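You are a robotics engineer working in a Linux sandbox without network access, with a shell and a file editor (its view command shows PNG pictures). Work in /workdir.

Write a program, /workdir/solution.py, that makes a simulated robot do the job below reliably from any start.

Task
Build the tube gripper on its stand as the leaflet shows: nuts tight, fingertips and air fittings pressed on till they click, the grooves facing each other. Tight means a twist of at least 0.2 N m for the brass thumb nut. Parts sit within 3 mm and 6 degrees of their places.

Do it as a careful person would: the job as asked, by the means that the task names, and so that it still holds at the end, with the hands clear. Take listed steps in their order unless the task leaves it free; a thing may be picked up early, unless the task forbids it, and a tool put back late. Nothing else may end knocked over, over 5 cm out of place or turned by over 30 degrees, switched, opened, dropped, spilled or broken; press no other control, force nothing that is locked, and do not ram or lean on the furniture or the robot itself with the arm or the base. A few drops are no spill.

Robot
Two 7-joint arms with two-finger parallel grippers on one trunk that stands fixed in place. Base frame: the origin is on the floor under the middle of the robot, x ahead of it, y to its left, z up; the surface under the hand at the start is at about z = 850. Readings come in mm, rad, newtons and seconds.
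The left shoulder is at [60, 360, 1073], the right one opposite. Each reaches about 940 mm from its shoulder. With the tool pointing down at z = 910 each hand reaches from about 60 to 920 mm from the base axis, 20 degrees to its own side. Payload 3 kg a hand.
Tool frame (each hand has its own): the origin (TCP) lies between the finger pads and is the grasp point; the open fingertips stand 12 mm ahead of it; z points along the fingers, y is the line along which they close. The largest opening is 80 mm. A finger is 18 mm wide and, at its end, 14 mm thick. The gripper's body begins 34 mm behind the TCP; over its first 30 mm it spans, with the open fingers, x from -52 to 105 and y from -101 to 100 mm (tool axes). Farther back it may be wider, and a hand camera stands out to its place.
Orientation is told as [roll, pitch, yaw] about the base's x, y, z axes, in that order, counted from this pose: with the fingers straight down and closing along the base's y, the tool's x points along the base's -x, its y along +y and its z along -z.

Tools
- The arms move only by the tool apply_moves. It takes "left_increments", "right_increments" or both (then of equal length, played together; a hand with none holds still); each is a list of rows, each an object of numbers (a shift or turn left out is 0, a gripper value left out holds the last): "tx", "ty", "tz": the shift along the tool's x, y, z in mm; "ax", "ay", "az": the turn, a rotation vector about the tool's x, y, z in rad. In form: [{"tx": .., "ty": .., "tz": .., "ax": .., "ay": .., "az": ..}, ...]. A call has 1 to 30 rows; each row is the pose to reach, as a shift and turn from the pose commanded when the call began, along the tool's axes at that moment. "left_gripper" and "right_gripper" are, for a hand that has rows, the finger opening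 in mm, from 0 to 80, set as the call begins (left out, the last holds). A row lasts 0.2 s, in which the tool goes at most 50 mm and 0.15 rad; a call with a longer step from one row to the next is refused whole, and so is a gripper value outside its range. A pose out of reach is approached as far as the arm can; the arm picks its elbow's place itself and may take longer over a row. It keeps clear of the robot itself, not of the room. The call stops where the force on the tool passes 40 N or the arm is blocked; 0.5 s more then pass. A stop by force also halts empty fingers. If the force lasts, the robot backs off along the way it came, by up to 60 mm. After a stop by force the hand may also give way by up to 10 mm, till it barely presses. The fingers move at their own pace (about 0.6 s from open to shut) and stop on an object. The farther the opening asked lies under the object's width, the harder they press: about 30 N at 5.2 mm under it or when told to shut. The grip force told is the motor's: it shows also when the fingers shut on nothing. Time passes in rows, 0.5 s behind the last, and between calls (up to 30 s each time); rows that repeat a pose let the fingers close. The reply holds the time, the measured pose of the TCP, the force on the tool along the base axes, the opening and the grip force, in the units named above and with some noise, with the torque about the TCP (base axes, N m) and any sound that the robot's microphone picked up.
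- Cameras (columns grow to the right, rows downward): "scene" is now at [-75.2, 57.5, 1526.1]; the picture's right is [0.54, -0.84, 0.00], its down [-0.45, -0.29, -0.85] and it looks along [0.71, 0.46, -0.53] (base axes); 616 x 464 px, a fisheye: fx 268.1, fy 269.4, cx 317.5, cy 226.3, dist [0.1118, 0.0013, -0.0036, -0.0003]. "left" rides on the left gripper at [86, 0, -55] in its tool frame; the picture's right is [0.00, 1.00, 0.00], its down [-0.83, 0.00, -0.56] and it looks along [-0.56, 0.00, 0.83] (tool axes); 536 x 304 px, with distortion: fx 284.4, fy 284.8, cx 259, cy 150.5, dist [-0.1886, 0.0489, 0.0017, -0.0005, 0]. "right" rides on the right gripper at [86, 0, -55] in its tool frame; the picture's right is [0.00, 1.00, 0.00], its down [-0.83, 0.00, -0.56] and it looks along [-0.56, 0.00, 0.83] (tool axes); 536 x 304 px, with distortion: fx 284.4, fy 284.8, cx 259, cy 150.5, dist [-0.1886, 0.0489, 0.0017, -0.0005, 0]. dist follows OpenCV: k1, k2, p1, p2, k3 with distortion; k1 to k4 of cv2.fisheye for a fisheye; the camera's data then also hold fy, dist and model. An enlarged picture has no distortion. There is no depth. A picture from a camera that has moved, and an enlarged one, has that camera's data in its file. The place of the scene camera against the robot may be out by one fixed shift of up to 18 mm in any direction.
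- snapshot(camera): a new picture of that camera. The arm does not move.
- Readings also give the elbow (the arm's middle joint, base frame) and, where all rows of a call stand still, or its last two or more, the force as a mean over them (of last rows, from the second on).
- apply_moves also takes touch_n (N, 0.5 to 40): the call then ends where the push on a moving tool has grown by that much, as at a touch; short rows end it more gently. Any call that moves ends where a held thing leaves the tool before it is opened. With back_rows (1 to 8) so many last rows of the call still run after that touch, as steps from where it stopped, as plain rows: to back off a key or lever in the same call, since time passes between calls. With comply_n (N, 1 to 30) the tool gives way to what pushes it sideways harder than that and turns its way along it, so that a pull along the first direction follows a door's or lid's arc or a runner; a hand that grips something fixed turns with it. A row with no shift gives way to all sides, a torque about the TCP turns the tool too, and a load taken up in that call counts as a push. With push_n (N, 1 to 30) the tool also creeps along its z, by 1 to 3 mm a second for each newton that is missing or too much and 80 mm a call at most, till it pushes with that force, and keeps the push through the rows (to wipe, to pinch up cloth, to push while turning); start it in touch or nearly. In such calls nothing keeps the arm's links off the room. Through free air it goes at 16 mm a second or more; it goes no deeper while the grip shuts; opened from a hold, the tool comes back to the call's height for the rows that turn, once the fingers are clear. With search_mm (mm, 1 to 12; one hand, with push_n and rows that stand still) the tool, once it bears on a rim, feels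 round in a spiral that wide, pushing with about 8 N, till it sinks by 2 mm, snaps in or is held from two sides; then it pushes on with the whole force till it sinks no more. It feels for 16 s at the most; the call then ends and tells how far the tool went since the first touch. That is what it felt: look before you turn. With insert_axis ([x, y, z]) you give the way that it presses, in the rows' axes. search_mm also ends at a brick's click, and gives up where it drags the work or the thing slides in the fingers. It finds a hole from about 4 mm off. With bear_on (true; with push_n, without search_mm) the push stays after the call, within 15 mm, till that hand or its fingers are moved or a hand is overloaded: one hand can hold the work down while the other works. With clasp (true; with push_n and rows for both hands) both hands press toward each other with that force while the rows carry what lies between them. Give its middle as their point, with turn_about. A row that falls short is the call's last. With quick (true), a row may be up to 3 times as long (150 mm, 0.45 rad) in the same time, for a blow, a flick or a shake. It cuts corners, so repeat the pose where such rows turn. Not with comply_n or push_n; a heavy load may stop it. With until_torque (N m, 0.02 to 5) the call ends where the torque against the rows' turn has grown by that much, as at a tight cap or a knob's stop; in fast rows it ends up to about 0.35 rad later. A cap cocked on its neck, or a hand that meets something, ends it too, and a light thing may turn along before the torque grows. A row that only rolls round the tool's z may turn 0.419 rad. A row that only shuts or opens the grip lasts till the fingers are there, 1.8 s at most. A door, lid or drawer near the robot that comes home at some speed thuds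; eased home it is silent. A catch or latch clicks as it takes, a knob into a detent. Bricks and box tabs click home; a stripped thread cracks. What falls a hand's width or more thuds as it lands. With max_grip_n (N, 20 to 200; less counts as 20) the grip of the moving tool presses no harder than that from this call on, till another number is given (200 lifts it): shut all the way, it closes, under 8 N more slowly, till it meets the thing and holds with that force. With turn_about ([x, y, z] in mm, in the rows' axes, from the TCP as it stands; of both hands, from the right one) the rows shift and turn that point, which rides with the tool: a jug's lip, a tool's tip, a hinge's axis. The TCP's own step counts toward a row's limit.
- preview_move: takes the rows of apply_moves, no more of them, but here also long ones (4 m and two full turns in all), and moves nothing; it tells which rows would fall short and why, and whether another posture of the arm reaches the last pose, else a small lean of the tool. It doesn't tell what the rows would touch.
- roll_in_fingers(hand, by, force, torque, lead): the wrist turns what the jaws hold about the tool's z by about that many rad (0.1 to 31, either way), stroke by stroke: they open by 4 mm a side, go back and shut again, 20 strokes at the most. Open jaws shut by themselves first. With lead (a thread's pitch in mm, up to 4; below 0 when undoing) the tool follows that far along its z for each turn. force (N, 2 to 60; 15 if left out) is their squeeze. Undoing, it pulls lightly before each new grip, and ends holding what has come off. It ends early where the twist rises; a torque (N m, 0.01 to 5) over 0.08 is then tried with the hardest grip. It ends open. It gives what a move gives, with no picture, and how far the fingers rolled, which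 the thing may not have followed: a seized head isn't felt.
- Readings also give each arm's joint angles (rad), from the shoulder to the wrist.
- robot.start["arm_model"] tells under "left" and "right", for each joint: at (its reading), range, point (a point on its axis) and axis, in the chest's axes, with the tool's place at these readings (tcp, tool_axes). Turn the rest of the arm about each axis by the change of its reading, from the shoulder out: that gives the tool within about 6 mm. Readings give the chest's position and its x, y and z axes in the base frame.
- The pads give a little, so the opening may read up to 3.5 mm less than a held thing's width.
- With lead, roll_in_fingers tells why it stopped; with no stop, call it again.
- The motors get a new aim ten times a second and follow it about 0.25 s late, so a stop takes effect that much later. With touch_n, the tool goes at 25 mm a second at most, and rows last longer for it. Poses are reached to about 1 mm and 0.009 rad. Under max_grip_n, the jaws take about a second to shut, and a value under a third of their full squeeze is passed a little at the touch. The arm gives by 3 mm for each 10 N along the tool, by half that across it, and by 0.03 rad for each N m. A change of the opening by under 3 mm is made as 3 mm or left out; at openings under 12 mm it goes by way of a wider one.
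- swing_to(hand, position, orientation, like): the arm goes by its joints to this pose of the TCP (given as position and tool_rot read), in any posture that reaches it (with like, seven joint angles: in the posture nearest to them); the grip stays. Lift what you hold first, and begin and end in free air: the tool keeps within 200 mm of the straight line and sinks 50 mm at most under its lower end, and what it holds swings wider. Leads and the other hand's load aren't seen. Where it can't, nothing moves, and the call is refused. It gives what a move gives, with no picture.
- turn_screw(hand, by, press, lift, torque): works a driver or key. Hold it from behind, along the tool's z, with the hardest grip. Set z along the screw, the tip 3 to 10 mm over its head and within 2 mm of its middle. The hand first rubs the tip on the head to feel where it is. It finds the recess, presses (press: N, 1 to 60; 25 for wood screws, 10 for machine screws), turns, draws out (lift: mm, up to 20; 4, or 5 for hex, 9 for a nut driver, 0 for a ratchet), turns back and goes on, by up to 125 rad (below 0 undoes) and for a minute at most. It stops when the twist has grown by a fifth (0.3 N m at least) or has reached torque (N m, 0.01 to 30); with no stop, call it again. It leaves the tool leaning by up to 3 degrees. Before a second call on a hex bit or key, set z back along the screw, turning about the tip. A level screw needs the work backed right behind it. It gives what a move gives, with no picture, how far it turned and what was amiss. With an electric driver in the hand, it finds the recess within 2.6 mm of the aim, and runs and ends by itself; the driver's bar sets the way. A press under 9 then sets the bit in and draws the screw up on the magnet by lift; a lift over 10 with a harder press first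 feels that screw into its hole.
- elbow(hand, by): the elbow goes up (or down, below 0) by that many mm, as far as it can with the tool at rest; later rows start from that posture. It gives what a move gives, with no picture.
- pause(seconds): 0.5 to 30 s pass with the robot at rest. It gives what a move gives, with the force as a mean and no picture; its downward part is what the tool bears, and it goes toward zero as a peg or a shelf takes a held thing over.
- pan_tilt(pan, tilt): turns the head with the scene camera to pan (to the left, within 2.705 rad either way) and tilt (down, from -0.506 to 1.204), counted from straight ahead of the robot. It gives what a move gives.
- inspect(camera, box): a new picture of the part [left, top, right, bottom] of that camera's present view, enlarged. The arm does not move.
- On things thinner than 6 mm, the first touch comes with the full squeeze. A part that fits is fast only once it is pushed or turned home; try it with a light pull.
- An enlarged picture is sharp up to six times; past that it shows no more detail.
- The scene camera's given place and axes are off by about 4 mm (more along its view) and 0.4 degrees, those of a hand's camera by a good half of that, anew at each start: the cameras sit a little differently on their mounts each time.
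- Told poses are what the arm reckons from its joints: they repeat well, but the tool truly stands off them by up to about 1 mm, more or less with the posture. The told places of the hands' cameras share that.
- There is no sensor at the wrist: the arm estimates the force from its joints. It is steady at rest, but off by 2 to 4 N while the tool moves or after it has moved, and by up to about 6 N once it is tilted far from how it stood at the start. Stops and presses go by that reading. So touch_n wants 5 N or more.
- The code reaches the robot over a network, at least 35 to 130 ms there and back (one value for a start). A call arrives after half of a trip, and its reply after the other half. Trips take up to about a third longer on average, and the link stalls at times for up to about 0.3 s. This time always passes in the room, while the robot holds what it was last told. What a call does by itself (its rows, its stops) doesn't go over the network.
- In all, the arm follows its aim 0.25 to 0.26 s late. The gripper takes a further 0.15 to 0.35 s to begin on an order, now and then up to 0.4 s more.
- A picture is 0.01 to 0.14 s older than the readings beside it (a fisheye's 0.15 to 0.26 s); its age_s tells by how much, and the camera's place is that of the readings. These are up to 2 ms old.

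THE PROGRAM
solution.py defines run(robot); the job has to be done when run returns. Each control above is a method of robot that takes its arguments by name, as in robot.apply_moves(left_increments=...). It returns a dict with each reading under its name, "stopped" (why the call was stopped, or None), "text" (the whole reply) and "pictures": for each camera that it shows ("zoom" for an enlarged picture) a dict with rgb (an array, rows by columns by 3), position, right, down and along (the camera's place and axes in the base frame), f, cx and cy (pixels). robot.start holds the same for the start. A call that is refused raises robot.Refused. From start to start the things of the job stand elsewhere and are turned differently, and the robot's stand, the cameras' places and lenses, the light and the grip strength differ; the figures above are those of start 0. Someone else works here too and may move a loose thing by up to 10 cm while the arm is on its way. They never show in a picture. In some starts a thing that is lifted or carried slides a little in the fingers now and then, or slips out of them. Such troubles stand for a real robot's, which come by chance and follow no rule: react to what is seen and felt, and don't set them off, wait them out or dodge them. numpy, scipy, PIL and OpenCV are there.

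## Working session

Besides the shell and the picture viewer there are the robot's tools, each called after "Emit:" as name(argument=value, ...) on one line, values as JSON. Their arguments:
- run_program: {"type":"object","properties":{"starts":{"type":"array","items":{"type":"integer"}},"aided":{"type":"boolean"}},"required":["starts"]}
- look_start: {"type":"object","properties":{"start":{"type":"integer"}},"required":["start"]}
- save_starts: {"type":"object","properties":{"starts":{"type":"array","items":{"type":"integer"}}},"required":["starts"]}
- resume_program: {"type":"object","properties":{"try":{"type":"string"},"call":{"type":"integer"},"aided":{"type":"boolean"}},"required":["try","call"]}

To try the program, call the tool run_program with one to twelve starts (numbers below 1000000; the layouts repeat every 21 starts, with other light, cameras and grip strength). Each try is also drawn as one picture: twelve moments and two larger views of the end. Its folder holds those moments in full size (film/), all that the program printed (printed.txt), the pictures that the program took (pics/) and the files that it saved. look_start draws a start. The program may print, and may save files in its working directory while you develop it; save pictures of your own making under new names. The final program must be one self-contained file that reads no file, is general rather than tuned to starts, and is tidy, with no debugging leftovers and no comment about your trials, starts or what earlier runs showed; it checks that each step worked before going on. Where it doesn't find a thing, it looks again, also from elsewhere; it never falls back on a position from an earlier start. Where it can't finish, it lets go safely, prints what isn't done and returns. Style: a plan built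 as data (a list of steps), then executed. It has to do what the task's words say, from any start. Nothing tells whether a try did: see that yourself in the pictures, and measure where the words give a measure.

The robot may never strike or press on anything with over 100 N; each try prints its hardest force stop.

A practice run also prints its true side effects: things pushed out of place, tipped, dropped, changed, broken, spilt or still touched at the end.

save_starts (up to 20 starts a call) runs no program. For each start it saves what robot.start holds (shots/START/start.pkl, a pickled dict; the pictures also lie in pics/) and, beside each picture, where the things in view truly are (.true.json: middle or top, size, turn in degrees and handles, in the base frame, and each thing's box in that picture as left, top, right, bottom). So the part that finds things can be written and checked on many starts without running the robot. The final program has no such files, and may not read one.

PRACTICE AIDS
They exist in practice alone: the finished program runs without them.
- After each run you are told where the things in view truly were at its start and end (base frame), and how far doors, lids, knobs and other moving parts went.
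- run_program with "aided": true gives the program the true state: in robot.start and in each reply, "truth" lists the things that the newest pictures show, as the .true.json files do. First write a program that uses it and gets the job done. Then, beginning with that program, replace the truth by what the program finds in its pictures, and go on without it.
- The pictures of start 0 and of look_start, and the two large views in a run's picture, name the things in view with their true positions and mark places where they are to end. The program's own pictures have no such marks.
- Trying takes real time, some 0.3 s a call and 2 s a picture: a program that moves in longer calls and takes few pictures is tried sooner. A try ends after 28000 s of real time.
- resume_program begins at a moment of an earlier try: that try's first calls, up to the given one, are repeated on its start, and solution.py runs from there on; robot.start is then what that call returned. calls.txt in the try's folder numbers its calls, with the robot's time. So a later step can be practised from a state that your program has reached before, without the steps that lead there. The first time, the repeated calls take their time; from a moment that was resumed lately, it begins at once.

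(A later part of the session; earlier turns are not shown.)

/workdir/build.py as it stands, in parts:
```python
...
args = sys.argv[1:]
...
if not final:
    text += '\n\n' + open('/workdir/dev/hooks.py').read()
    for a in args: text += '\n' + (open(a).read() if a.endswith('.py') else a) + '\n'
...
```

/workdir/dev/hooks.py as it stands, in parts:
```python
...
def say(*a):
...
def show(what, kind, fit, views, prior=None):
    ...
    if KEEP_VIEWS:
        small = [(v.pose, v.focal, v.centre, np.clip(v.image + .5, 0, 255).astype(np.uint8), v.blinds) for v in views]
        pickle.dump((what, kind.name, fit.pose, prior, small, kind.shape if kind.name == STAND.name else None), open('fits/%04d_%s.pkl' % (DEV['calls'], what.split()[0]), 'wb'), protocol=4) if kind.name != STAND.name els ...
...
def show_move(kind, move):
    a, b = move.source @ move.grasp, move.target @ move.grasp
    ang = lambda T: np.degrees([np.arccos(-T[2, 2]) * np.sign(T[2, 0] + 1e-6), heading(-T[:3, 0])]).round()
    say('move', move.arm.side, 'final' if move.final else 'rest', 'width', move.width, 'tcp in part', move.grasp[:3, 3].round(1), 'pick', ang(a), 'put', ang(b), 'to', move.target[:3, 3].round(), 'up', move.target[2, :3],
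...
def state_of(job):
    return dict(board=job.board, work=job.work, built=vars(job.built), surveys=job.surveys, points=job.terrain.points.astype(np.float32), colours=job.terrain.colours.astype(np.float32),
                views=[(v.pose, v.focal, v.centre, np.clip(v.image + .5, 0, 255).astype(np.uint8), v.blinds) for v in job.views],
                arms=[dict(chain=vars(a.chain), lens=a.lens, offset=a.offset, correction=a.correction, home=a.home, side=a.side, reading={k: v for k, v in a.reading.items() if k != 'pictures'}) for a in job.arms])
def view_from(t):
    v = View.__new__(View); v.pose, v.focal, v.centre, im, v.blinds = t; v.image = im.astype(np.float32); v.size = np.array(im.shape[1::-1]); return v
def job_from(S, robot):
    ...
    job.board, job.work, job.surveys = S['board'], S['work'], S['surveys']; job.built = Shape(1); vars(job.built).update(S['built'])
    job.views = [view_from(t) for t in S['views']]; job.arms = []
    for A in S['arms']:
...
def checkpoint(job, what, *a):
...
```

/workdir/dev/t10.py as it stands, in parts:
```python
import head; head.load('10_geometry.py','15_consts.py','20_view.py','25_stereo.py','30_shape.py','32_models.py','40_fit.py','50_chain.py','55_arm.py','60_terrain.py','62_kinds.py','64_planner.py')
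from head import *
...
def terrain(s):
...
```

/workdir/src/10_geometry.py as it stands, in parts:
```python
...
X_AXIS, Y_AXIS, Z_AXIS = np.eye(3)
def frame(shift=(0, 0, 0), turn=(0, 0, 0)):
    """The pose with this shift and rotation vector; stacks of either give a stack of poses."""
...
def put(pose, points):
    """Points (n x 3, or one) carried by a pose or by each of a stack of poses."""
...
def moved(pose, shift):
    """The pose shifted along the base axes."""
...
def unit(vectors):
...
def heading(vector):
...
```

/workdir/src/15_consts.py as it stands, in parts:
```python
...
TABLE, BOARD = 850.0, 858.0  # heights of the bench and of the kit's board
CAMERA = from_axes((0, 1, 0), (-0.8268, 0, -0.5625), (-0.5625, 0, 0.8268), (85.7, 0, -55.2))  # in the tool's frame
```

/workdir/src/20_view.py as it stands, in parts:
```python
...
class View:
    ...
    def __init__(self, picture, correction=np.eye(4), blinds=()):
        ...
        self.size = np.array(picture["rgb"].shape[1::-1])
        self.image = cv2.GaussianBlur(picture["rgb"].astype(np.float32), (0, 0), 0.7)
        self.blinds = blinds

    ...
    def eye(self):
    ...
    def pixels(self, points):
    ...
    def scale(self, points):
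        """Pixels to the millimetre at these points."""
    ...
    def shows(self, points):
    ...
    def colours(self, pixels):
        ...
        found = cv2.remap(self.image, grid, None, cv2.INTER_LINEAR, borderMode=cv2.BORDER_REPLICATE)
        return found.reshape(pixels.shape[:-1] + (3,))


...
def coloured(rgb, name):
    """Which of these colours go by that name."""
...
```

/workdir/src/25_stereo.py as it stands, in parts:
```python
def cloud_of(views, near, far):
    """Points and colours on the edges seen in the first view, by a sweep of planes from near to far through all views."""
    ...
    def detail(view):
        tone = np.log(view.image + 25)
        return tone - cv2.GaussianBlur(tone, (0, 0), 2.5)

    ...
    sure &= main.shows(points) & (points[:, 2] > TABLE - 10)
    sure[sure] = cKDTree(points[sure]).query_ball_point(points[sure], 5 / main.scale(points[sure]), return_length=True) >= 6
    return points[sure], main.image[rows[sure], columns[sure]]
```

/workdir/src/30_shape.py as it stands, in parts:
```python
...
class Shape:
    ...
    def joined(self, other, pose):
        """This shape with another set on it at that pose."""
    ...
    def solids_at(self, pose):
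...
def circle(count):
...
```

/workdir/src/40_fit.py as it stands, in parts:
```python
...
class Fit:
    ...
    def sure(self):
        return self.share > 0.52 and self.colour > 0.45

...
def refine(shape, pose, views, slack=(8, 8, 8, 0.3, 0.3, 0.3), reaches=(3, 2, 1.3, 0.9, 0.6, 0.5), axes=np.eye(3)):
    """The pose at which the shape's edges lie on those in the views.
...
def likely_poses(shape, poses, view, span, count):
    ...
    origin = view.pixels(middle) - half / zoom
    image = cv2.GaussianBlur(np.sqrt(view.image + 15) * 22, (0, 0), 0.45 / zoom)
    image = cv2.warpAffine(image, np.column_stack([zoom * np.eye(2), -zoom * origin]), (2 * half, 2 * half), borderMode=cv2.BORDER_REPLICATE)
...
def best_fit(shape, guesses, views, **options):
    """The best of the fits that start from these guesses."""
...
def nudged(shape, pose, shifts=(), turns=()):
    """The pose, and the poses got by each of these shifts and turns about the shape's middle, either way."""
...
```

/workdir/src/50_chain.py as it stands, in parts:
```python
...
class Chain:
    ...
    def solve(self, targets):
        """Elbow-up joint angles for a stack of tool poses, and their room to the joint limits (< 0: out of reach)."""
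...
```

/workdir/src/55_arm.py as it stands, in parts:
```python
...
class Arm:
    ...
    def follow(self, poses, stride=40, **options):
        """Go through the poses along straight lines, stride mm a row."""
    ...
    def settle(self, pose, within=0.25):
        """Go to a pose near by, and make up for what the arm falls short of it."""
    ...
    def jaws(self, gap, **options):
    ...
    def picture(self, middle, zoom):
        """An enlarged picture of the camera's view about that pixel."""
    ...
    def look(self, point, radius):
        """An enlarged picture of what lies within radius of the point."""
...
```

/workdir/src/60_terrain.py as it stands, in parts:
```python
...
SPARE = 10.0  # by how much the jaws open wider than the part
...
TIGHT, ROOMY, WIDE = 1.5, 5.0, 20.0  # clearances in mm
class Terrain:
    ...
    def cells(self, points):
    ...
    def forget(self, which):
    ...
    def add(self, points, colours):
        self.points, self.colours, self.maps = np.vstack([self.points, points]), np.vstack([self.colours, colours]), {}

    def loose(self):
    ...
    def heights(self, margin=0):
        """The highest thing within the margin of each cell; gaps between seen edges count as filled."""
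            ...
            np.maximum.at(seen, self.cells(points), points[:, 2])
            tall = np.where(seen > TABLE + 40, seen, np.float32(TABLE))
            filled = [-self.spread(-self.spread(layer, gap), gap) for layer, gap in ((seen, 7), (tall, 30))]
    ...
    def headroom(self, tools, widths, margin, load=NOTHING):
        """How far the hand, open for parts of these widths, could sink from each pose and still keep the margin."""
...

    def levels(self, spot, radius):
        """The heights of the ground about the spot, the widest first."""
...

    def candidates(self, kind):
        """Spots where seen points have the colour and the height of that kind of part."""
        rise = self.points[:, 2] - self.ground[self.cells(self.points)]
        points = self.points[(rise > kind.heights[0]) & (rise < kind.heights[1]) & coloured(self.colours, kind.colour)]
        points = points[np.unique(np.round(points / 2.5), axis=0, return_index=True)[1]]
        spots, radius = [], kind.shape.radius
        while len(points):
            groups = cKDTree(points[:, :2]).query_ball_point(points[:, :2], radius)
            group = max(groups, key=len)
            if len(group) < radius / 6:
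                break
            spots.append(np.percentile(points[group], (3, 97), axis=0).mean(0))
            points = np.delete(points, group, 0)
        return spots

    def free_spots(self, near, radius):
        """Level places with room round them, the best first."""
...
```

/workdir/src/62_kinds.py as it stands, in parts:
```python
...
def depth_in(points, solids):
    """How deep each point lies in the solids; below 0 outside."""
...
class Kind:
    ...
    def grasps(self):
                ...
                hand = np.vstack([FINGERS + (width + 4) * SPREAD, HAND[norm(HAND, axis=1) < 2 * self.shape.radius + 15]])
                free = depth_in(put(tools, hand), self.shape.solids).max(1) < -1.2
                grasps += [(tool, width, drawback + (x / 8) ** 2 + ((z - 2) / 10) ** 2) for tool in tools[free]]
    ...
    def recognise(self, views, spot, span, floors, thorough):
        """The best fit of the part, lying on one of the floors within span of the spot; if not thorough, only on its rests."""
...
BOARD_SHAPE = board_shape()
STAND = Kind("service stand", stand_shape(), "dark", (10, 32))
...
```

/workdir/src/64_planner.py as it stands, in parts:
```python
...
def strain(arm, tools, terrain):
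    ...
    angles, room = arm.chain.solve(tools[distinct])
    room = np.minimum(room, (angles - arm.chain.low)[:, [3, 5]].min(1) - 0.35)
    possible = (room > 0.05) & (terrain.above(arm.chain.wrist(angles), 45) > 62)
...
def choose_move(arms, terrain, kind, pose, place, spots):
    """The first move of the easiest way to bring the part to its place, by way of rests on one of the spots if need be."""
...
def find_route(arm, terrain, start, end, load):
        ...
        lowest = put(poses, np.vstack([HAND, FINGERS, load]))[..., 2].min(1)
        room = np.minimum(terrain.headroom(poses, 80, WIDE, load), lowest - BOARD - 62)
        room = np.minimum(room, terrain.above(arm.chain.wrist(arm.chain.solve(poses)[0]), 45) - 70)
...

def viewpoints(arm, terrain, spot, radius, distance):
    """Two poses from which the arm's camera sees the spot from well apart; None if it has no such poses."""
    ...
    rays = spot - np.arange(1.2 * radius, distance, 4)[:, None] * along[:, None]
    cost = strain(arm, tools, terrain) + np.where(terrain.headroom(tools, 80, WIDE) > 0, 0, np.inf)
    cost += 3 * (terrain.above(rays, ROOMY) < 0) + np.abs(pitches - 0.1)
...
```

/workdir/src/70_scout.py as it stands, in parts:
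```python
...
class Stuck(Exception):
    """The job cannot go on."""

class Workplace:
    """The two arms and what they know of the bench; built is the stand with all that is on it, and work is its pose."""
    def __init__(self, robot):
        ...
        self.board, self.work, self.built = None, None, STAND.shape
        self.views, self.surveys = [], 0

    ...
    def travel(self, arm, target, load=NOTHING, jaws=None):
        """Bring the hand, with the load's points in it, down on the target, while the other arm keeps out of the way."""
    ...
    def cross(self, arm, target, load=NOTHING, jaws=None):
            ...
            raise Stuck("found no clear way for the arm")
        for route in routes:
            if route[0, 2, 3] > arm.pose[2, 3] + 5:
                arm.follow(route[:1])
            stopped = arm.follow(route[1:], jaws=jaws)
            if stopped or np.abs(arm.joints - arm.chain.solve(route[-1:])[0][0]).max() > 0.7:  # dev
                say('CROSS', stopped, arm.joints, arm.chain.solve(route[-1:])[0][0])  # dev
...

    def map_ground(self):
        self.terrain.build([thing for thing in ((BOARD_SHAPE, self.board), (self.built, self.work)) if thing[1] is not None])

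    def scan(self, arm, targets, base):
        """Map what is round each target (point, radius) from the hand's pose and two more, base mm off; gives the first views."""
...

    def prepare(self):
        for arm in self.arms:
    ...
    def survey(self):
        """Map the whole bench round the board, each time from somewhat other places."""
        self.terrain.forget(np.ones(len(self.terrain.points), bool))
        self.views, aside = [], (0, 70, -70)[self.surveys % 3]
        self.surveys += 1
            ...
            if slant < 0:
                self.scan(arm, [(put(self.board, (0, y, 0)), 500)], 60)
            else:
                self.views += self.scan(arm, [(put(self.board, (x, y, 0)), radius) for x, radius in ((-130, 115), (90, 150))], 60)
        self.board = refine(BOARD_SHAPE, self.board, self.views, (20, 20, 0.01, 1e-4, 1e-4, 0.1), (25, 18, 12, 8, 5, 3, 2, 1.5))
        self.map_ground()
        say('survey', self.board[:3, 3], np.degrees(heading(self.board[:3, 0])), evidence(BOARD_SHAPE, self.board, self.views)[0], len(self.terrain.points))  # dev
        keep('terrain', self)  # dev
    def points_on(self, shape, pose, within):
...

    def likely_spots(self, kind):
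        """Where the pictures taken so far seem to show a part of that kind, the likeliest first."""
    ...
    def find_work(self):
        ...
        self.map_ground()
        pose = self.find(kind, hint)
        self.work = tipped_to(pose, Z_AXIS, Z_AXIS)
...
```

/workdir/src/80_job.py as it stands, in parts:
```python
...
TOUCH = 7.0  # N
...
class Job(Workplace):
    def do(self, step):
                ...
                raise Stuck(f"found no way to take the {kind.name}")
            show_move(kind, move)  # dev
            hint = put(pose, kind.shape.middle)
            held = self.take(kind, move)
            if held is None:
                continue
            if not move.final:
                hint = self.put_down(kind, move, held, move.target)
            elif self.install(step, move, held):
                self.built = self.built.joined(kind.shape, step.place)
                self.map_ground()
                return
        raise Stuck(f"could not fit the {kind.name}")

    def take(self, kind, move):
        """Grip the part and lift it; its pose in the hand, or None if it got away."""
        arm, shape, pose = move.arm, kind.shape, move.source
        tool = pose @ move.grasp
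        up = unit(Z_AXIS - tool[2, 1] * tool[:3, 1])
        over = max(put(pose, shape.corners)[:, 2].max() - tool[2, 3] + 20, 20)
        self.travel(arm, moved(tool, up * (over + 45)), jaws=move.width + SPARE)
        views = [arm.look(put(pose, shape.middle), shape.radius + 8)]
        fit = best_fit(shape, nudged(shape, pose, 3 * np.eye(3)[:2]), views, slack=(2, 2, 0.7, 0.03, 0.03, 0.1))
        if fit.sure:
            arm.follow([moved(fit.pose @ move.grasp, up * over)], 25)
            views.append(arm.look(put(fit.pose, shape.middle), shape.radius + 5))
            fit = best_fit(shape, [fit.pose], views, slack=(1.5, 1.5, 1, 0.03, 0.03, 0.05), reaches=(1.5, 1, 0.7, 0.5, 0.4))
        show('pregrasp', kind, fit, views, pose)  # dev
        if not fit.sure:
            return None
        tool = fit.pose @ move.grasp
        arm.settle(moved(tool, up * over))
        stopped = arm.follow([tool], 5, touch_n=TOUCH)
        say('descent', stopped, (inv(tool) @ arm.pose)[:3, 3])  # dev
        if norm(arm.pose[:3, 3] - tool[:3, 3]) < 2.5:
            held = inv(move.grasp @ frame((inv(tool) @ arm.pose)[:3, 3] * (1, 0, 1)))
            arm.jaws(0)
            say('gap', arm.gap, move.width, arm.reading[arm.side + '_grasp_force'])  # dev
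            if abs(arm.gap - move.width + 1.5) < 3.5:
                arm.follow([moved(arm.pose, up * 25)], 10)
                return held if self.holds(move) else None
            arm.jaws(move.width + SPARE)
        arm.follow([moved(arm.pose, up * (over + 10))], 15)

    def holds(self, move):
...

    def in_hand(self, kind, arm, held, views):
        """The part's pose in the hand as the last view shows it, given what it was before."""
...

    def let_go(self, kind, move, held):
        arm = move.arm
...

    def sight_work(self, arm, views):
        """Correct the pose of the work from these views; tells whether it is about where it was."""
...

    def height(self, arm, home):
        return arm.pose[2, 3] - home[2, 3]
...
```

View /workdir/runs/012_start0/film.png

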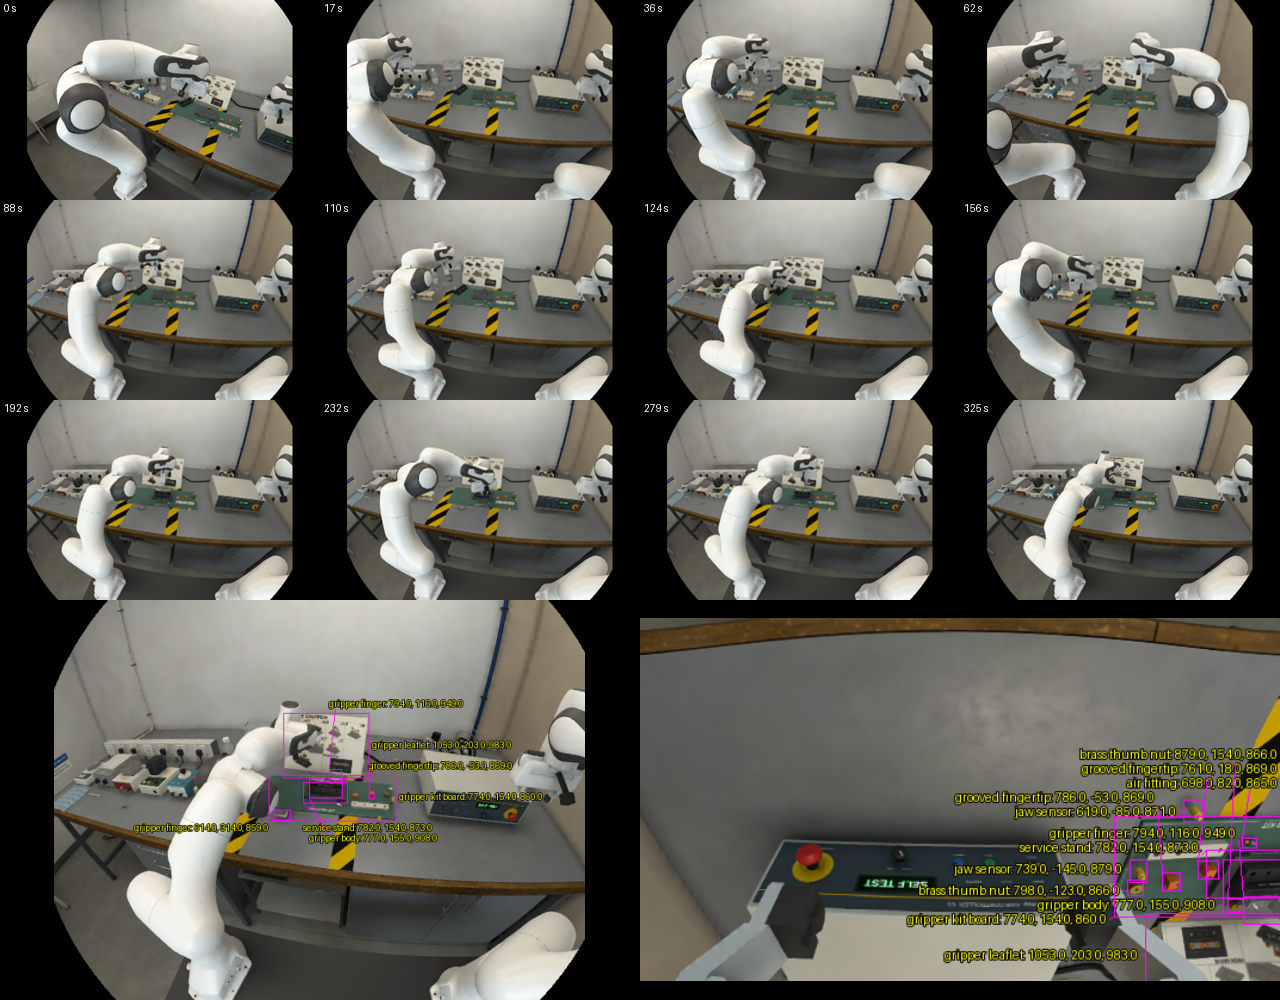

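```bash
cd /workdir/runs/012_start0; python - <<'E'
import cv2,numpy as np
t=cv2.imread('terrain_0073.png'); f=[cv2.imread('fits/'+n) for n in ('0084_examine.jpg','0110_work.jpg','0198_work.jpg','0162_pregrasp.jpg')]
f=np.vstack(f); f=cv2.resize(f,None,fx=.75,fy=.75,interpolation=cv2.INTER_AREA)
t=cv2.copyMakeBorder(t,0,f.shape[0]-t.shape[0],0,0,0)
cv2.imwrite('/tmp/a.png',np.hstack([t,f]))
E
```

```text
(no output)
```

View /tmp/a.png

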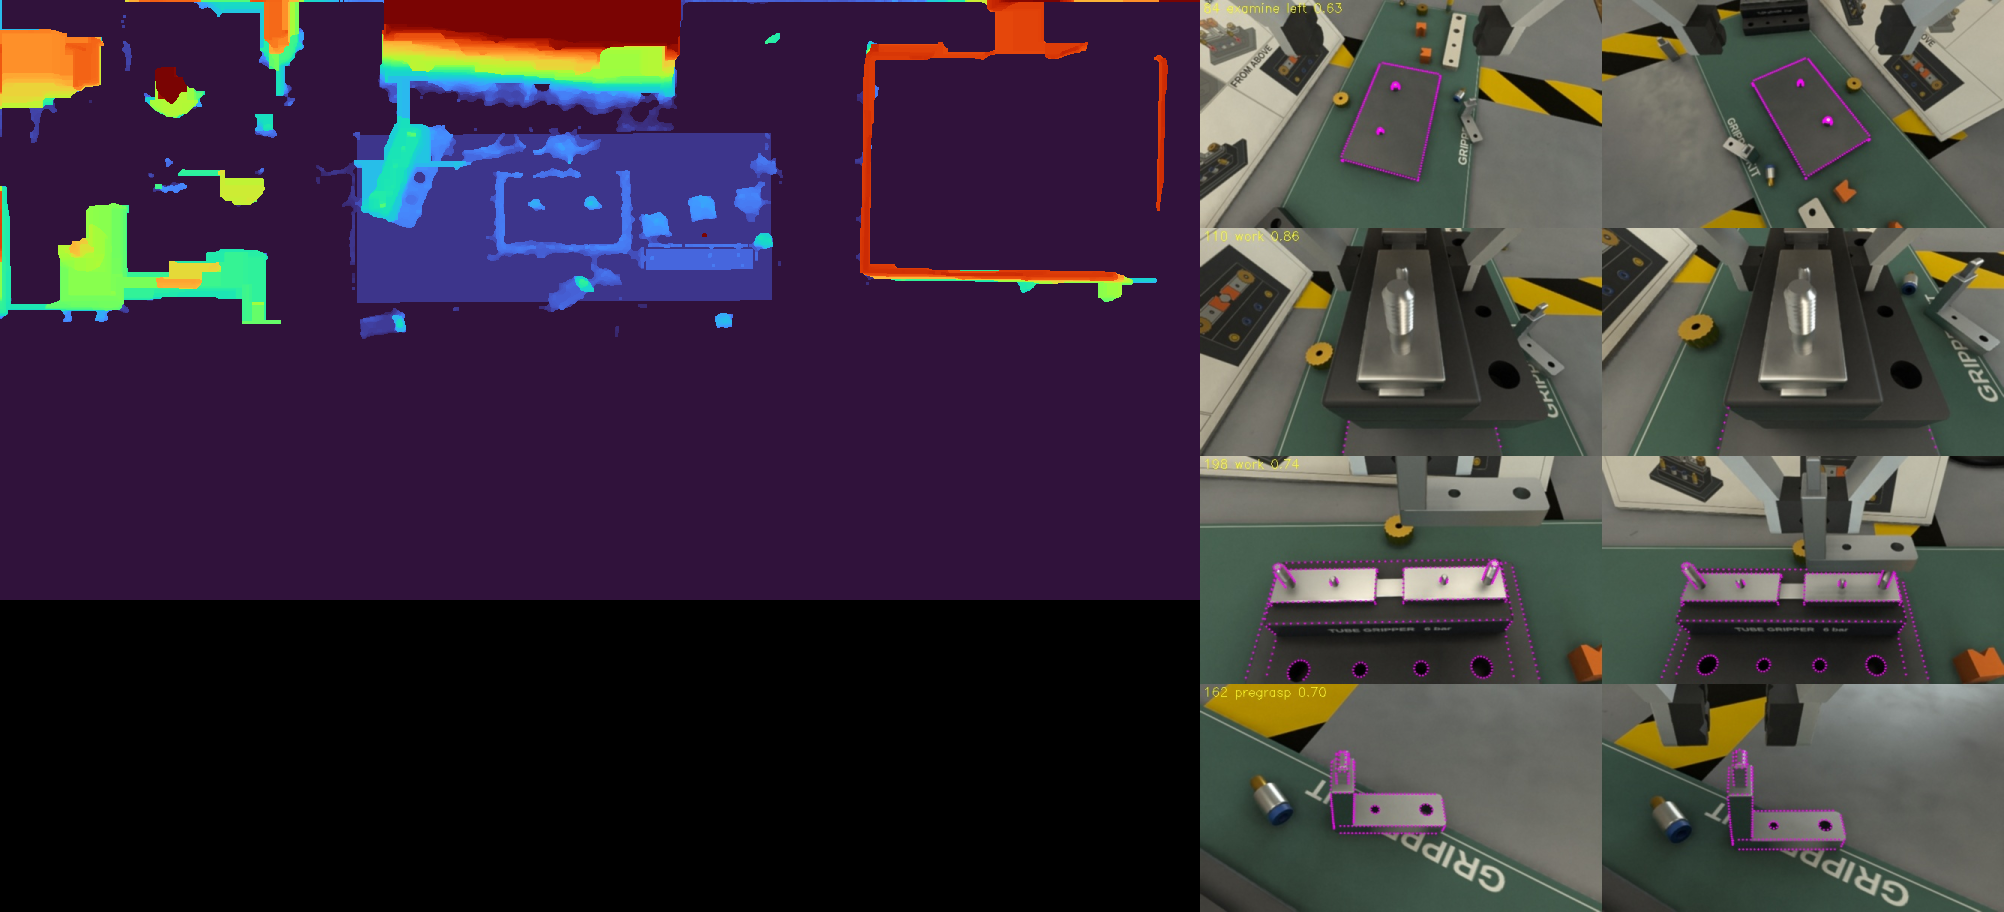

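```bash
cd /workdir; cat > dev/ed.py <<'E'
def sub(f,a,b):
    s=open('/workdir/src/'+f).read(); assert s.count(a)==1,(f,a,s.count(a)); open('/workdir/src/'+f,'w').write(s.replace(a,b))
def span(f,a,b,new):
    s=open('/workdir/src/'+f).read(); i=s.index(a); j=s.index(b,i) if b else len(s); open('/workdir/src/'+f,'w').write(s[:i]+new+s[j:])
E
cd dev; python - <<'E'
from ed import *
sub('20_view.py','cv2.GaussianBlur(picture["rgb"].astype(np.float32), (0, 0), 0.7)','cv2.GaussianBlur(np.uint8(picture["rgb"]), (0, 0), 0.7)')
sub('20_view.py','return found.reshape(pixels.shape[:-1] + (3,))','return np.float32(found).reshape(pixels.shape[:-1] + (3,))')
sub('25_stereo.py','np.log(view.image + 25)','np.log(np.float32(view.image) + 25)')
sub('25_stereo.py','''    sure[sure] = cKDTree(points[sure]).query_ball_point(points[sure], 5 / main.scale(points[sure]), return_length=True) >= 6
''','''    for reach, least, among in ((5, 6, sure), (20, 30, points[:, 2] > TABLE + 80)):
        among = among & sure
        sure[among] = cKDTree(points[sure]).query_ball_point(points[among], reach / main.scale(points[among]), return_length=True) >= least
''')
sub('40_fit.py','np.sqrt(view.image + 15) * 22, (0, 0)','np.sqrt(np.float32(view.image) + 15) * 22, (0, 0)')
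sub('40_fit.py','self.share > 0.52','self.share > 0.55')
sub('60_terrain.py','''        self.points, self.colours, self.maps = np.vstack([self.points, points]), np.vstack([self.colours, colours]), {}
''','''        inside = ((points[:, :2] > self.CORNER) & (points[:, :2] < self.CORNER + self.CELL * self.SIZE)).all(1)
        self.points, self.colours, self.maps = np.vstack([self.points, points[inside]]), np.vstack([self.colours, colours[inside]]), {}
''')
sub('60_terrain.py','TABLE + 40, seen','TABLE + 66, seen')
span('60_terrain.py','        while len(points):\n            groups','        return spots','''        while len(points):
            counts = cKDTree(points[:, :2]).query_ball_point(points[:, :2], radius, return_length=True)
            if counts.max() < radius / 6:
                break
            group = norm(points[:, :2] - points[counts.argmax(), :2], axis=1) <= radius
            spots.append(np.percentile(points[group], (3, 97), axis=0).mean(0))
            points = points[~group]
''')
sub('60_terrain.py','''    def candidates(self, kind):
        """Spots where seen points have the colour and the height of that kind of part."""
        rise = self.points[:, 2] - self.ground[self.cells(self.points)]
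        points = self.points[(rise > kind.heights[0]) & (rise < kind.heights[1]) & coloured(self.colours, kind.colour)]
''','''    def candidates(self, kind, among):
        """Spots where some of those seen points have the colour and the height of that kind of part."""
        rise = self.points[:, 2] - self.ground[self.cells(self.points)]
        points = self.points[among & (rise > kind.heights[0]) & (rise < kind.heights[1]) & coloured(self.colours, kind.colour)]
''')
sub('62_kinds.py','free = depth_in(put(tools, hand), self.shape.solids).max(1) < -1.2','free = [depth_in(put(tool, hand), self.shape.solids).max() < -1.2 for tool in tools]')
sub('64_planner.py','lowest - BOARD - 62','lowest - BOARD - 35')
sub('64_planner.py','def viewpoints(arm, terrain, spot, radius, distance):','def viewpoints(arm, terrain, spot, radius, distance, margin):')
sub('64_planner.py','terrain.headroom(tools, 80, WIDE) > 0, 0','terrain.headroom(tools, 80, margin) > 0, 0')
sub('64_planner.py','''(angles - arm.chain.low)[:, [3, 5]].min(1) - 0.35)''','''(np.minimum(angles - arm.chain.low, arm.chain.high - angles)[:, [3, 5, 6]] - (0.35, 0.35, 0.15)).min(1))''')
sub('70_scout.py','self.views, self.surveys = [], 0','self.scans, self.surveys = [], 0')
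sub('70_scout.py','stopped = arm.follow(route[1:], jaws=jaws)','stopped = arm.follow(route[1:], jaws=jaws)')
span('70_scout.py','    def scan(self','    def prepare','''    def scan(self, arm, targets, base, lowest=0):
        """Map what is round each target (point, radius) from the hand's pose and two more, base mm off; gives each target's views."""
        post = arm.pose
        shots = [[arm.look(*target) for target in targets]]
        for way in (CAMERA[:3, 0], 0.8 * CAMERA[:3, 1]):
            arm.follow([post @ frame(base * way)])
            shots.append([arm.look(*target) for target in targets])
        for views in zip(*shots):
            height = views[0].eye[2] - TABLE
            points, colours = cloud_of(views, 0.45 * height, 3 * height)
            self.terrain.add(points[points[:, 2] > lowest], colours[points[:, 2] > lowest])
        return list(zip(*shots))

    def rescan(self, arm, spot, radius, base):
        """Replace what is known of the low things round the spot."""
        old = len(self.terrain.points)
        views = self.scan(arm, [(spot, radius)], base)[0]
        points = self.terrain.points
        stale = (np.arange(len(points)) < old) & (points[:, 2] < TABLE + 80) & (norm(points[:, :2] - spot[:2], axis=1) < 1.5 * radius)
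        stale[stale] = np.all([view.shows(points[stale]) for view in views], 0)
        self.terrain.forget(stale)
        self.scans.append(views)

''')
sub('70_scout.py','self.views, aside = [], (0, 70','views, aside = [], (0, 70')
sub('70_scout.py','self.scan(arm, [(put(self.board, (0, y, 0)), 500)], 60)','self.scan(arm, [(put(self.board, (0, y, 0)), 500)], 60, TABLE + 45)')
sub('70_scout.py','''                self.views += self.scan(arm, [(put(self.board, (x, y, 0)), radius) for x, radius in ((-130, 115), (90, 150))], 60)
        self.board = refine(BOARD_SHAPE, self.board, self.views,''','''                targets = [(put(self.board, (x, y, 0)), radius) for x, radius in ((-130, 115), (90, 150))]
                views += [some[0] for some in self.scan(arm, targets, 60)]
        self.scans = [views]
        self.board = refine(BOARD_SHAPE, self.board, views,''')
sub('70_scout.py','self.board, self.views)[0]','self.board, views)[0]')
span('70_scout.py','    def likely_spots',None,'''    def likely_spots(self, kind, near):
        """Where the latest pictures seem to show a part of that kind, with the merit of each; the likeliest, and nearest to near, first."""
        ranked, radius, points, loose = [], kind.shape.radius, self.terrain.points, self.terrain.loose()
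        for spot in self.terrain.candidates(kind, (np.abs(put(inv(self.board), points)[:, :2]) < (360, 540)).all(1)):
            ring = spot + 0.6 * radius * circle(4)
            scans = [[view for view in views if view.shows(ring).sum() > 2] for views in self.scans]
            if any(scans):
                views = [views for views in scans if views][-1][:3]
                fit = kind.recognise(views, spot, 0.7 * radius + 3, self.terrain.levels(spot, radius)[:1], False)
                middle = put(fit.pose, kind.shape.middle)
                about = loose & (norm(points[:, :2] - middle[:2], axis=1) < 1.3 * radius)
                alone = (self.points_on(kind.shape, fit.pose, 6)[about].sum() + 1) / (about.sum() + 1)
                ranked.append((fit.share * min(1, fit.colour / 0.5) * (0.4 + 0.6 * alone), middle))
        ranked.sort(key=lambda entry: -entry[0] - 0.25 * (near is not None and norm(entry[1] - near) < 150))
        say('likely', kind.name, [(round(float(m), 2), p[:2].round().tolist()) for m, p in ranked[:4]])  # dev
        return ranked

    def approach(self, spot, radius, distance, margin):
        """Bring the nearest arm that can see the spot to its first viewpoint; gives that arm and its second viewpoint, or None."""
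        for arm in sorted(self.arms, key=lambda arm: norm(arm.chain.shoulder - spot)):
            posts = viewpoints(arm, self.terrain, spot, radius, distance, margin)
            if posts is not None:
                self.travel(arm, posts[0], jaws=80)
                return arm, posts[1]
        say('no viewpoints', spot)  # dev
        return None, None

    def examine(self, kind, spot):
        """Look closely at the spot from two sides and map it anew; the pose of the part of that kind there, or None."""
        shape, span = kind.shape, 0.3 * kind.shape.radius + 10
        arm, other_side = self.approach(spot, shape.radius, 175 + 1.3 * shape.radius, WIDE)
        if arm is None:
            return None
        views = [arm.look(spot, shape.radius + span)]
        self.rescan(arm, spot, shape.radius + 60, 25)
        self.travel(arm, other_side)
        views.append(arm.look(spot, shape.radius + span))
        floors = self.terrain.levels(spot, shape.radius)
        fit = kind.recognise(views, spot, span, floors, True)
        show('examine ' + arm.side, kind, fit, views)  # dev
        built_in = self.work is not None and depth_in(put(inv(self.work) @ fit.pose, shape.middle), self.built.solids) > -3
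        if not fit.sure or built_in:
            return None
        self.terrain.forget(self.points_on(shape, fit.pose, 6))
        drop = min(floors - put(fit.pose, shape.corners)[:, 2].min(), key=abs)
        return moved(fit.pose, drop * (abs(drop) < 3.5) * Z_AXIS)

    def sightings(self, kind, hint):
        """Poses of loose parts of that kind: sought at the hint, then wherever pictures suggest one, then after a new survey."""
        for attempt, least in enumerate((0.35, 0.25, 0.15)):
            if attempt:
                self.survey()
            tried = []
            while len(tried) < 5:
                if hint is None or tried or attempt:
                    spots = [spot for merit, spot in self.likely_spots(kind, hint) if merit > least]
                    spots = [spot for spot in spots if all(norm(spot - other) > 8 for other in tried)]
                    if not spots:
                        break
                    hint = spots[0]
                tried.append(hint)
                pose = self.examine(kind, hint)
                if pose is not None:
                    yield pose
                elif not attempt:
                    arm = self.approach(hint, kind.shape.radius, 340, 45)[0]
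                    if arm is not None:
                        self.rescan(arm, hint, 150, 45)
        raise Stuck(f"found no {kind.name} that a hand could take")

    def find_work(self):
        """Find the stand, with all that is on it."""
        hint = put(self.board if self.work is None else self.work, self.built.middle * (0, 0, 1))
        self.work = None
        self.map_ground()
        pose = next(self.sightings(replace(STAND, shape=self.built), hint))
        self.work = frame((*pose[:2, 3], BOARD), heading(pose[:2, 0]) * Z_AXIS)
        self.map_ground()
''')
span('80_job.py','            pose = self.find(kind, hint)','            show_move','''            for pose in self.sightings(kind, hint):
                spots = self.terrain.free_spots(put(self.board, (-205, 0, 0)) * (1, 0, 1), kind.shape.radius)
                move = choose_move(self.arms, self.terrain, kind, pose, self.work @ step.place, islice(spots, 3))
                if move is not None:
                    break
''')
span('80_job.py','            hint = put(pose, kind.shape.middle)','        raise Stuck(f"could not fit','''            try:
                held = self.take(kind, move)
                if move.final:
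                    self.install(step, move, held)
                    self.built = self.built.joined(kind.shape, step.place)
                    return self.map_ground()
                hint = self.put_down(kind, move, held, move.target)
            except Astray as astray:
                say('ASTRAY', astray.args)  # dev
                hint = self.terrain.under(astray.args[0], kind.shape.radius / 2)
''')
sub('60_terrain.py','    def levels(','''    def under(self, point, height):
        """The point at that height over the ground under this one."""
        return np.append(point[:2], self.ground[self.cells(point)] + height)

    def levels(''')
sub('70_scout.py','''class Workplace:''','''class Astray(Exception):
    """The part is not where it should be; the argument is where it was last."""


class Workplace:''')
sub('70_scout.py','''            stopped = arm.follow(route[1:], jaws=jaws)
''','''            stopped = arm.follow(route[1:], jaws=jaws)
''')
span('70_scout.py','        for route in routes:\n            if route[0, 2','    def map_ground','''        legs = [leg for route in routes for leg in (route[:1], route[1:])] + [target[None]]
        for leg in legs:
            if len(leg) > 1 or norm(leg[0, :3, 3] - arm.pose[:3, 3]) > 3:
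                stopped = arm.follow(leg, 25, jaws=jaws)
                if len(load) and arm.gap < 4:
                    raise Astray(arm.pose[:3, 3])
                if stopped or np.abs(arm.joints - arm.chain.solve(leg[-1:])[0][0]).max() > 0.7:  # dev
                    say('CROSS', stopped, arm.joints, arm.chain.solve(leg[-1:])[0][0])  # dev

''')
span('80_job.py','    def take(self','    def in_hand','''    def take(self, kind, move):
        """Grip the part and lift it; gives its pose in the hand."""
        arm, shape, pose = move.arm, kind.shape, move.source
        tool, middle = pose @ move.grasp, put(pose, shape.middle)
        up = unit(Z_AXIS - tool[2, 1] * tool[:3, 1])
        over = max(put(pose, shape.corners)[:, 2].max() - tool[2, 3] + 20, 20)
        self.travel(arm, moved(tool, up * over), jaws=move.width + SPARE)
        views = [arm.look(middle, shape.radius + 8)]
        guesses = nudged(shape, pose, 3 * np.eye(3)[:2])
        fit = best_fit(shape, guesses, views, slack=(2, 2, 0.05, 0.01, 0.01, 0.1), reaches=(2, 1.3, 0.9, 0.6, 0.5, 0.4))
        show('pregrasp', kind, fit, views, pose)  # dev
        if not fit.sure:
            raise Astray(middle)
        tool = fit.pose @ move.grasp
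        arm.settle(moved(tool, up * over))
        stopped = arm.follow([tool], 5, touch_n=TOUCH)
        miss = (inv(tool) @ arm.pose)[:3, 3]
        if norm(miss) < 2.5:
            arm.jaws(0)
        say('descent', stopped, miss, 'gap', arm.gap, move.width)  # dev
        if abs(arm.gap - move.width) > 4:
            self.let_go(kind, move, inv(move.grasp))
            raise Astray(middle)
        return inv(move.grasp @ frame(miss * (1, 0, 1)))

    def check_hold(self, move):
        if move.arm.gap < move.width - 5:
            raise Astray(move.arm.pose[:3, 3])

''')
span('80_job.py','    def in_hand','    def let_go','''    def in_hand(self, kind, move, held):
        """The part's pose in the hand as the camera shows it now, given what it was before."""
        self.check_hold(move)
        tool, shape = move.arm.pose, kind.shape
        views = [move.arm.look(put(tool @ held, shape.middle), shape.radius + 5)]
        _, y, z = tool[:3, :3].T
        options = dict(slack=(0.6, 1, 0.8, 0.02, 0.08, 0.02), axes=tool[:3, :3], reaches=(1.5, 1, 0.7, 0.5, 0.4))
        fit = best_fit(shape, nudged(shape, tool @ held, [2 * z, 4 * z], [0.15 * y]), views, **options)
        show('in hand', kind, fit, views, tool @ held)  # dev
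        return inv(tool) @ fit.pose if fit.sure else held

    def put_down(self, kind, move, held, pose):
        """Set the part down at that pose and let go; gives where its middle is."""
        self.travel(move.arm, moved(pose @ inv(held), 15 * Z_AXIS), put(held, kind.shape.corners))
        held = self.in_hand(kind, move, held)
        move.arm.follow([pose @ inv(held)], 3, touch_n=TOUCH)
        return self.let_go(kind, move, held)

''')
span('80_job.py','    def sight_work','    def height','''    def sight_work(self, views):
        """Correct the pose of the work from these views; tells whether it is about where it was."""
        guesses = nudged(self.built, self.work, 2 * np.eye(3)[:2])
        fit = best_fit(self.built, guesses, views, slack=(2, 2, 0.05, 0.001, 0.001, 0.02), reaches=(2, 1.3, 0.9, 0.6, 0.5))
        show('work', replace(STAND, shape=self.built), fit, views, self.work)  # dev
        if fit.sure:
            self.work = fit.pose
        return fit.sure

    def install(self, step, move, held):
        """Line the held part up with its place, which the camera sees past it from beside, and fix it there."""
        kind, arm, shape = step.kind, move.arm, step.kind.shape
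        place, load = inv(self.work) @ move.target, put(held, shape.corners)
        aside = 0.8 * shape.radius * np.sign(put(held, shape.middle)[1] + 1e-3) * Y_AXIS
        beside = moved(move.target @ inv(held) @ frame(aside), (kind.entry + 10) * Z_AXIS)
        beside[2, 3] -= min(self.terrain.headroom(beside[None], move.width, ROOMY, load)[0], 0)
        self.travel(arm, beside, load)
        views = [arm.look(put(move.target, kind.entry * Z_AXIS), max(45, shape.radius))]
        views[0].blinds += shape.solids_at(arm.pose @ held)
        self.sight_work(views)
        arm.follow([moved(self.work @ place @ inv(held), (arm.pose[2, 3] - (move.target @ inv(held))[2, 3]) * Z_AXIS)], 15)
        held = self.in_hand(kind, move, held)
        home = self.work @ place @ inv(held)
        arm.settle(moved(home, (kind.entry + 3) * Z_AXIS))
        checkpoint(self, 'over', step, move, held, home)  # dev
        getattr(self, step.fix)(kind, move, home)
        self.let_go(kind, move, held)

''')
s=open('hooks.py').read()
s=s.replace("views=[(v.pose, v.focal, v.centre, np.clip(v.image + .5, 0, 255).astype(np.uint8), v.blinds) for v in job.views]","scans=[[(v.pose, v.focal, v.centre, v.image, v.blinds) for v in vs] for vs in job.scans[:1] + job.scans[1:][-1:]]")
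s=s.replace("job.views = [view_from(t) for t in S['views']]","job.scans = [[view_from(t) for t in vs] for vs in S['scans']]").replace("v.image = im.astype(np.float32)","v.image = im").replace("np.clip(v.image + .5, 0, 255).astype(np.uint8)","v.image")
s=s.replace("np.arccos(-T[2, 2])","np.arccos(min(1, -T[2, 2]))")
open('hooks.py','w').write(s)
E
cd ..; python build.py 'STOP_AFTER=4'
```

```text
1488 lines
```

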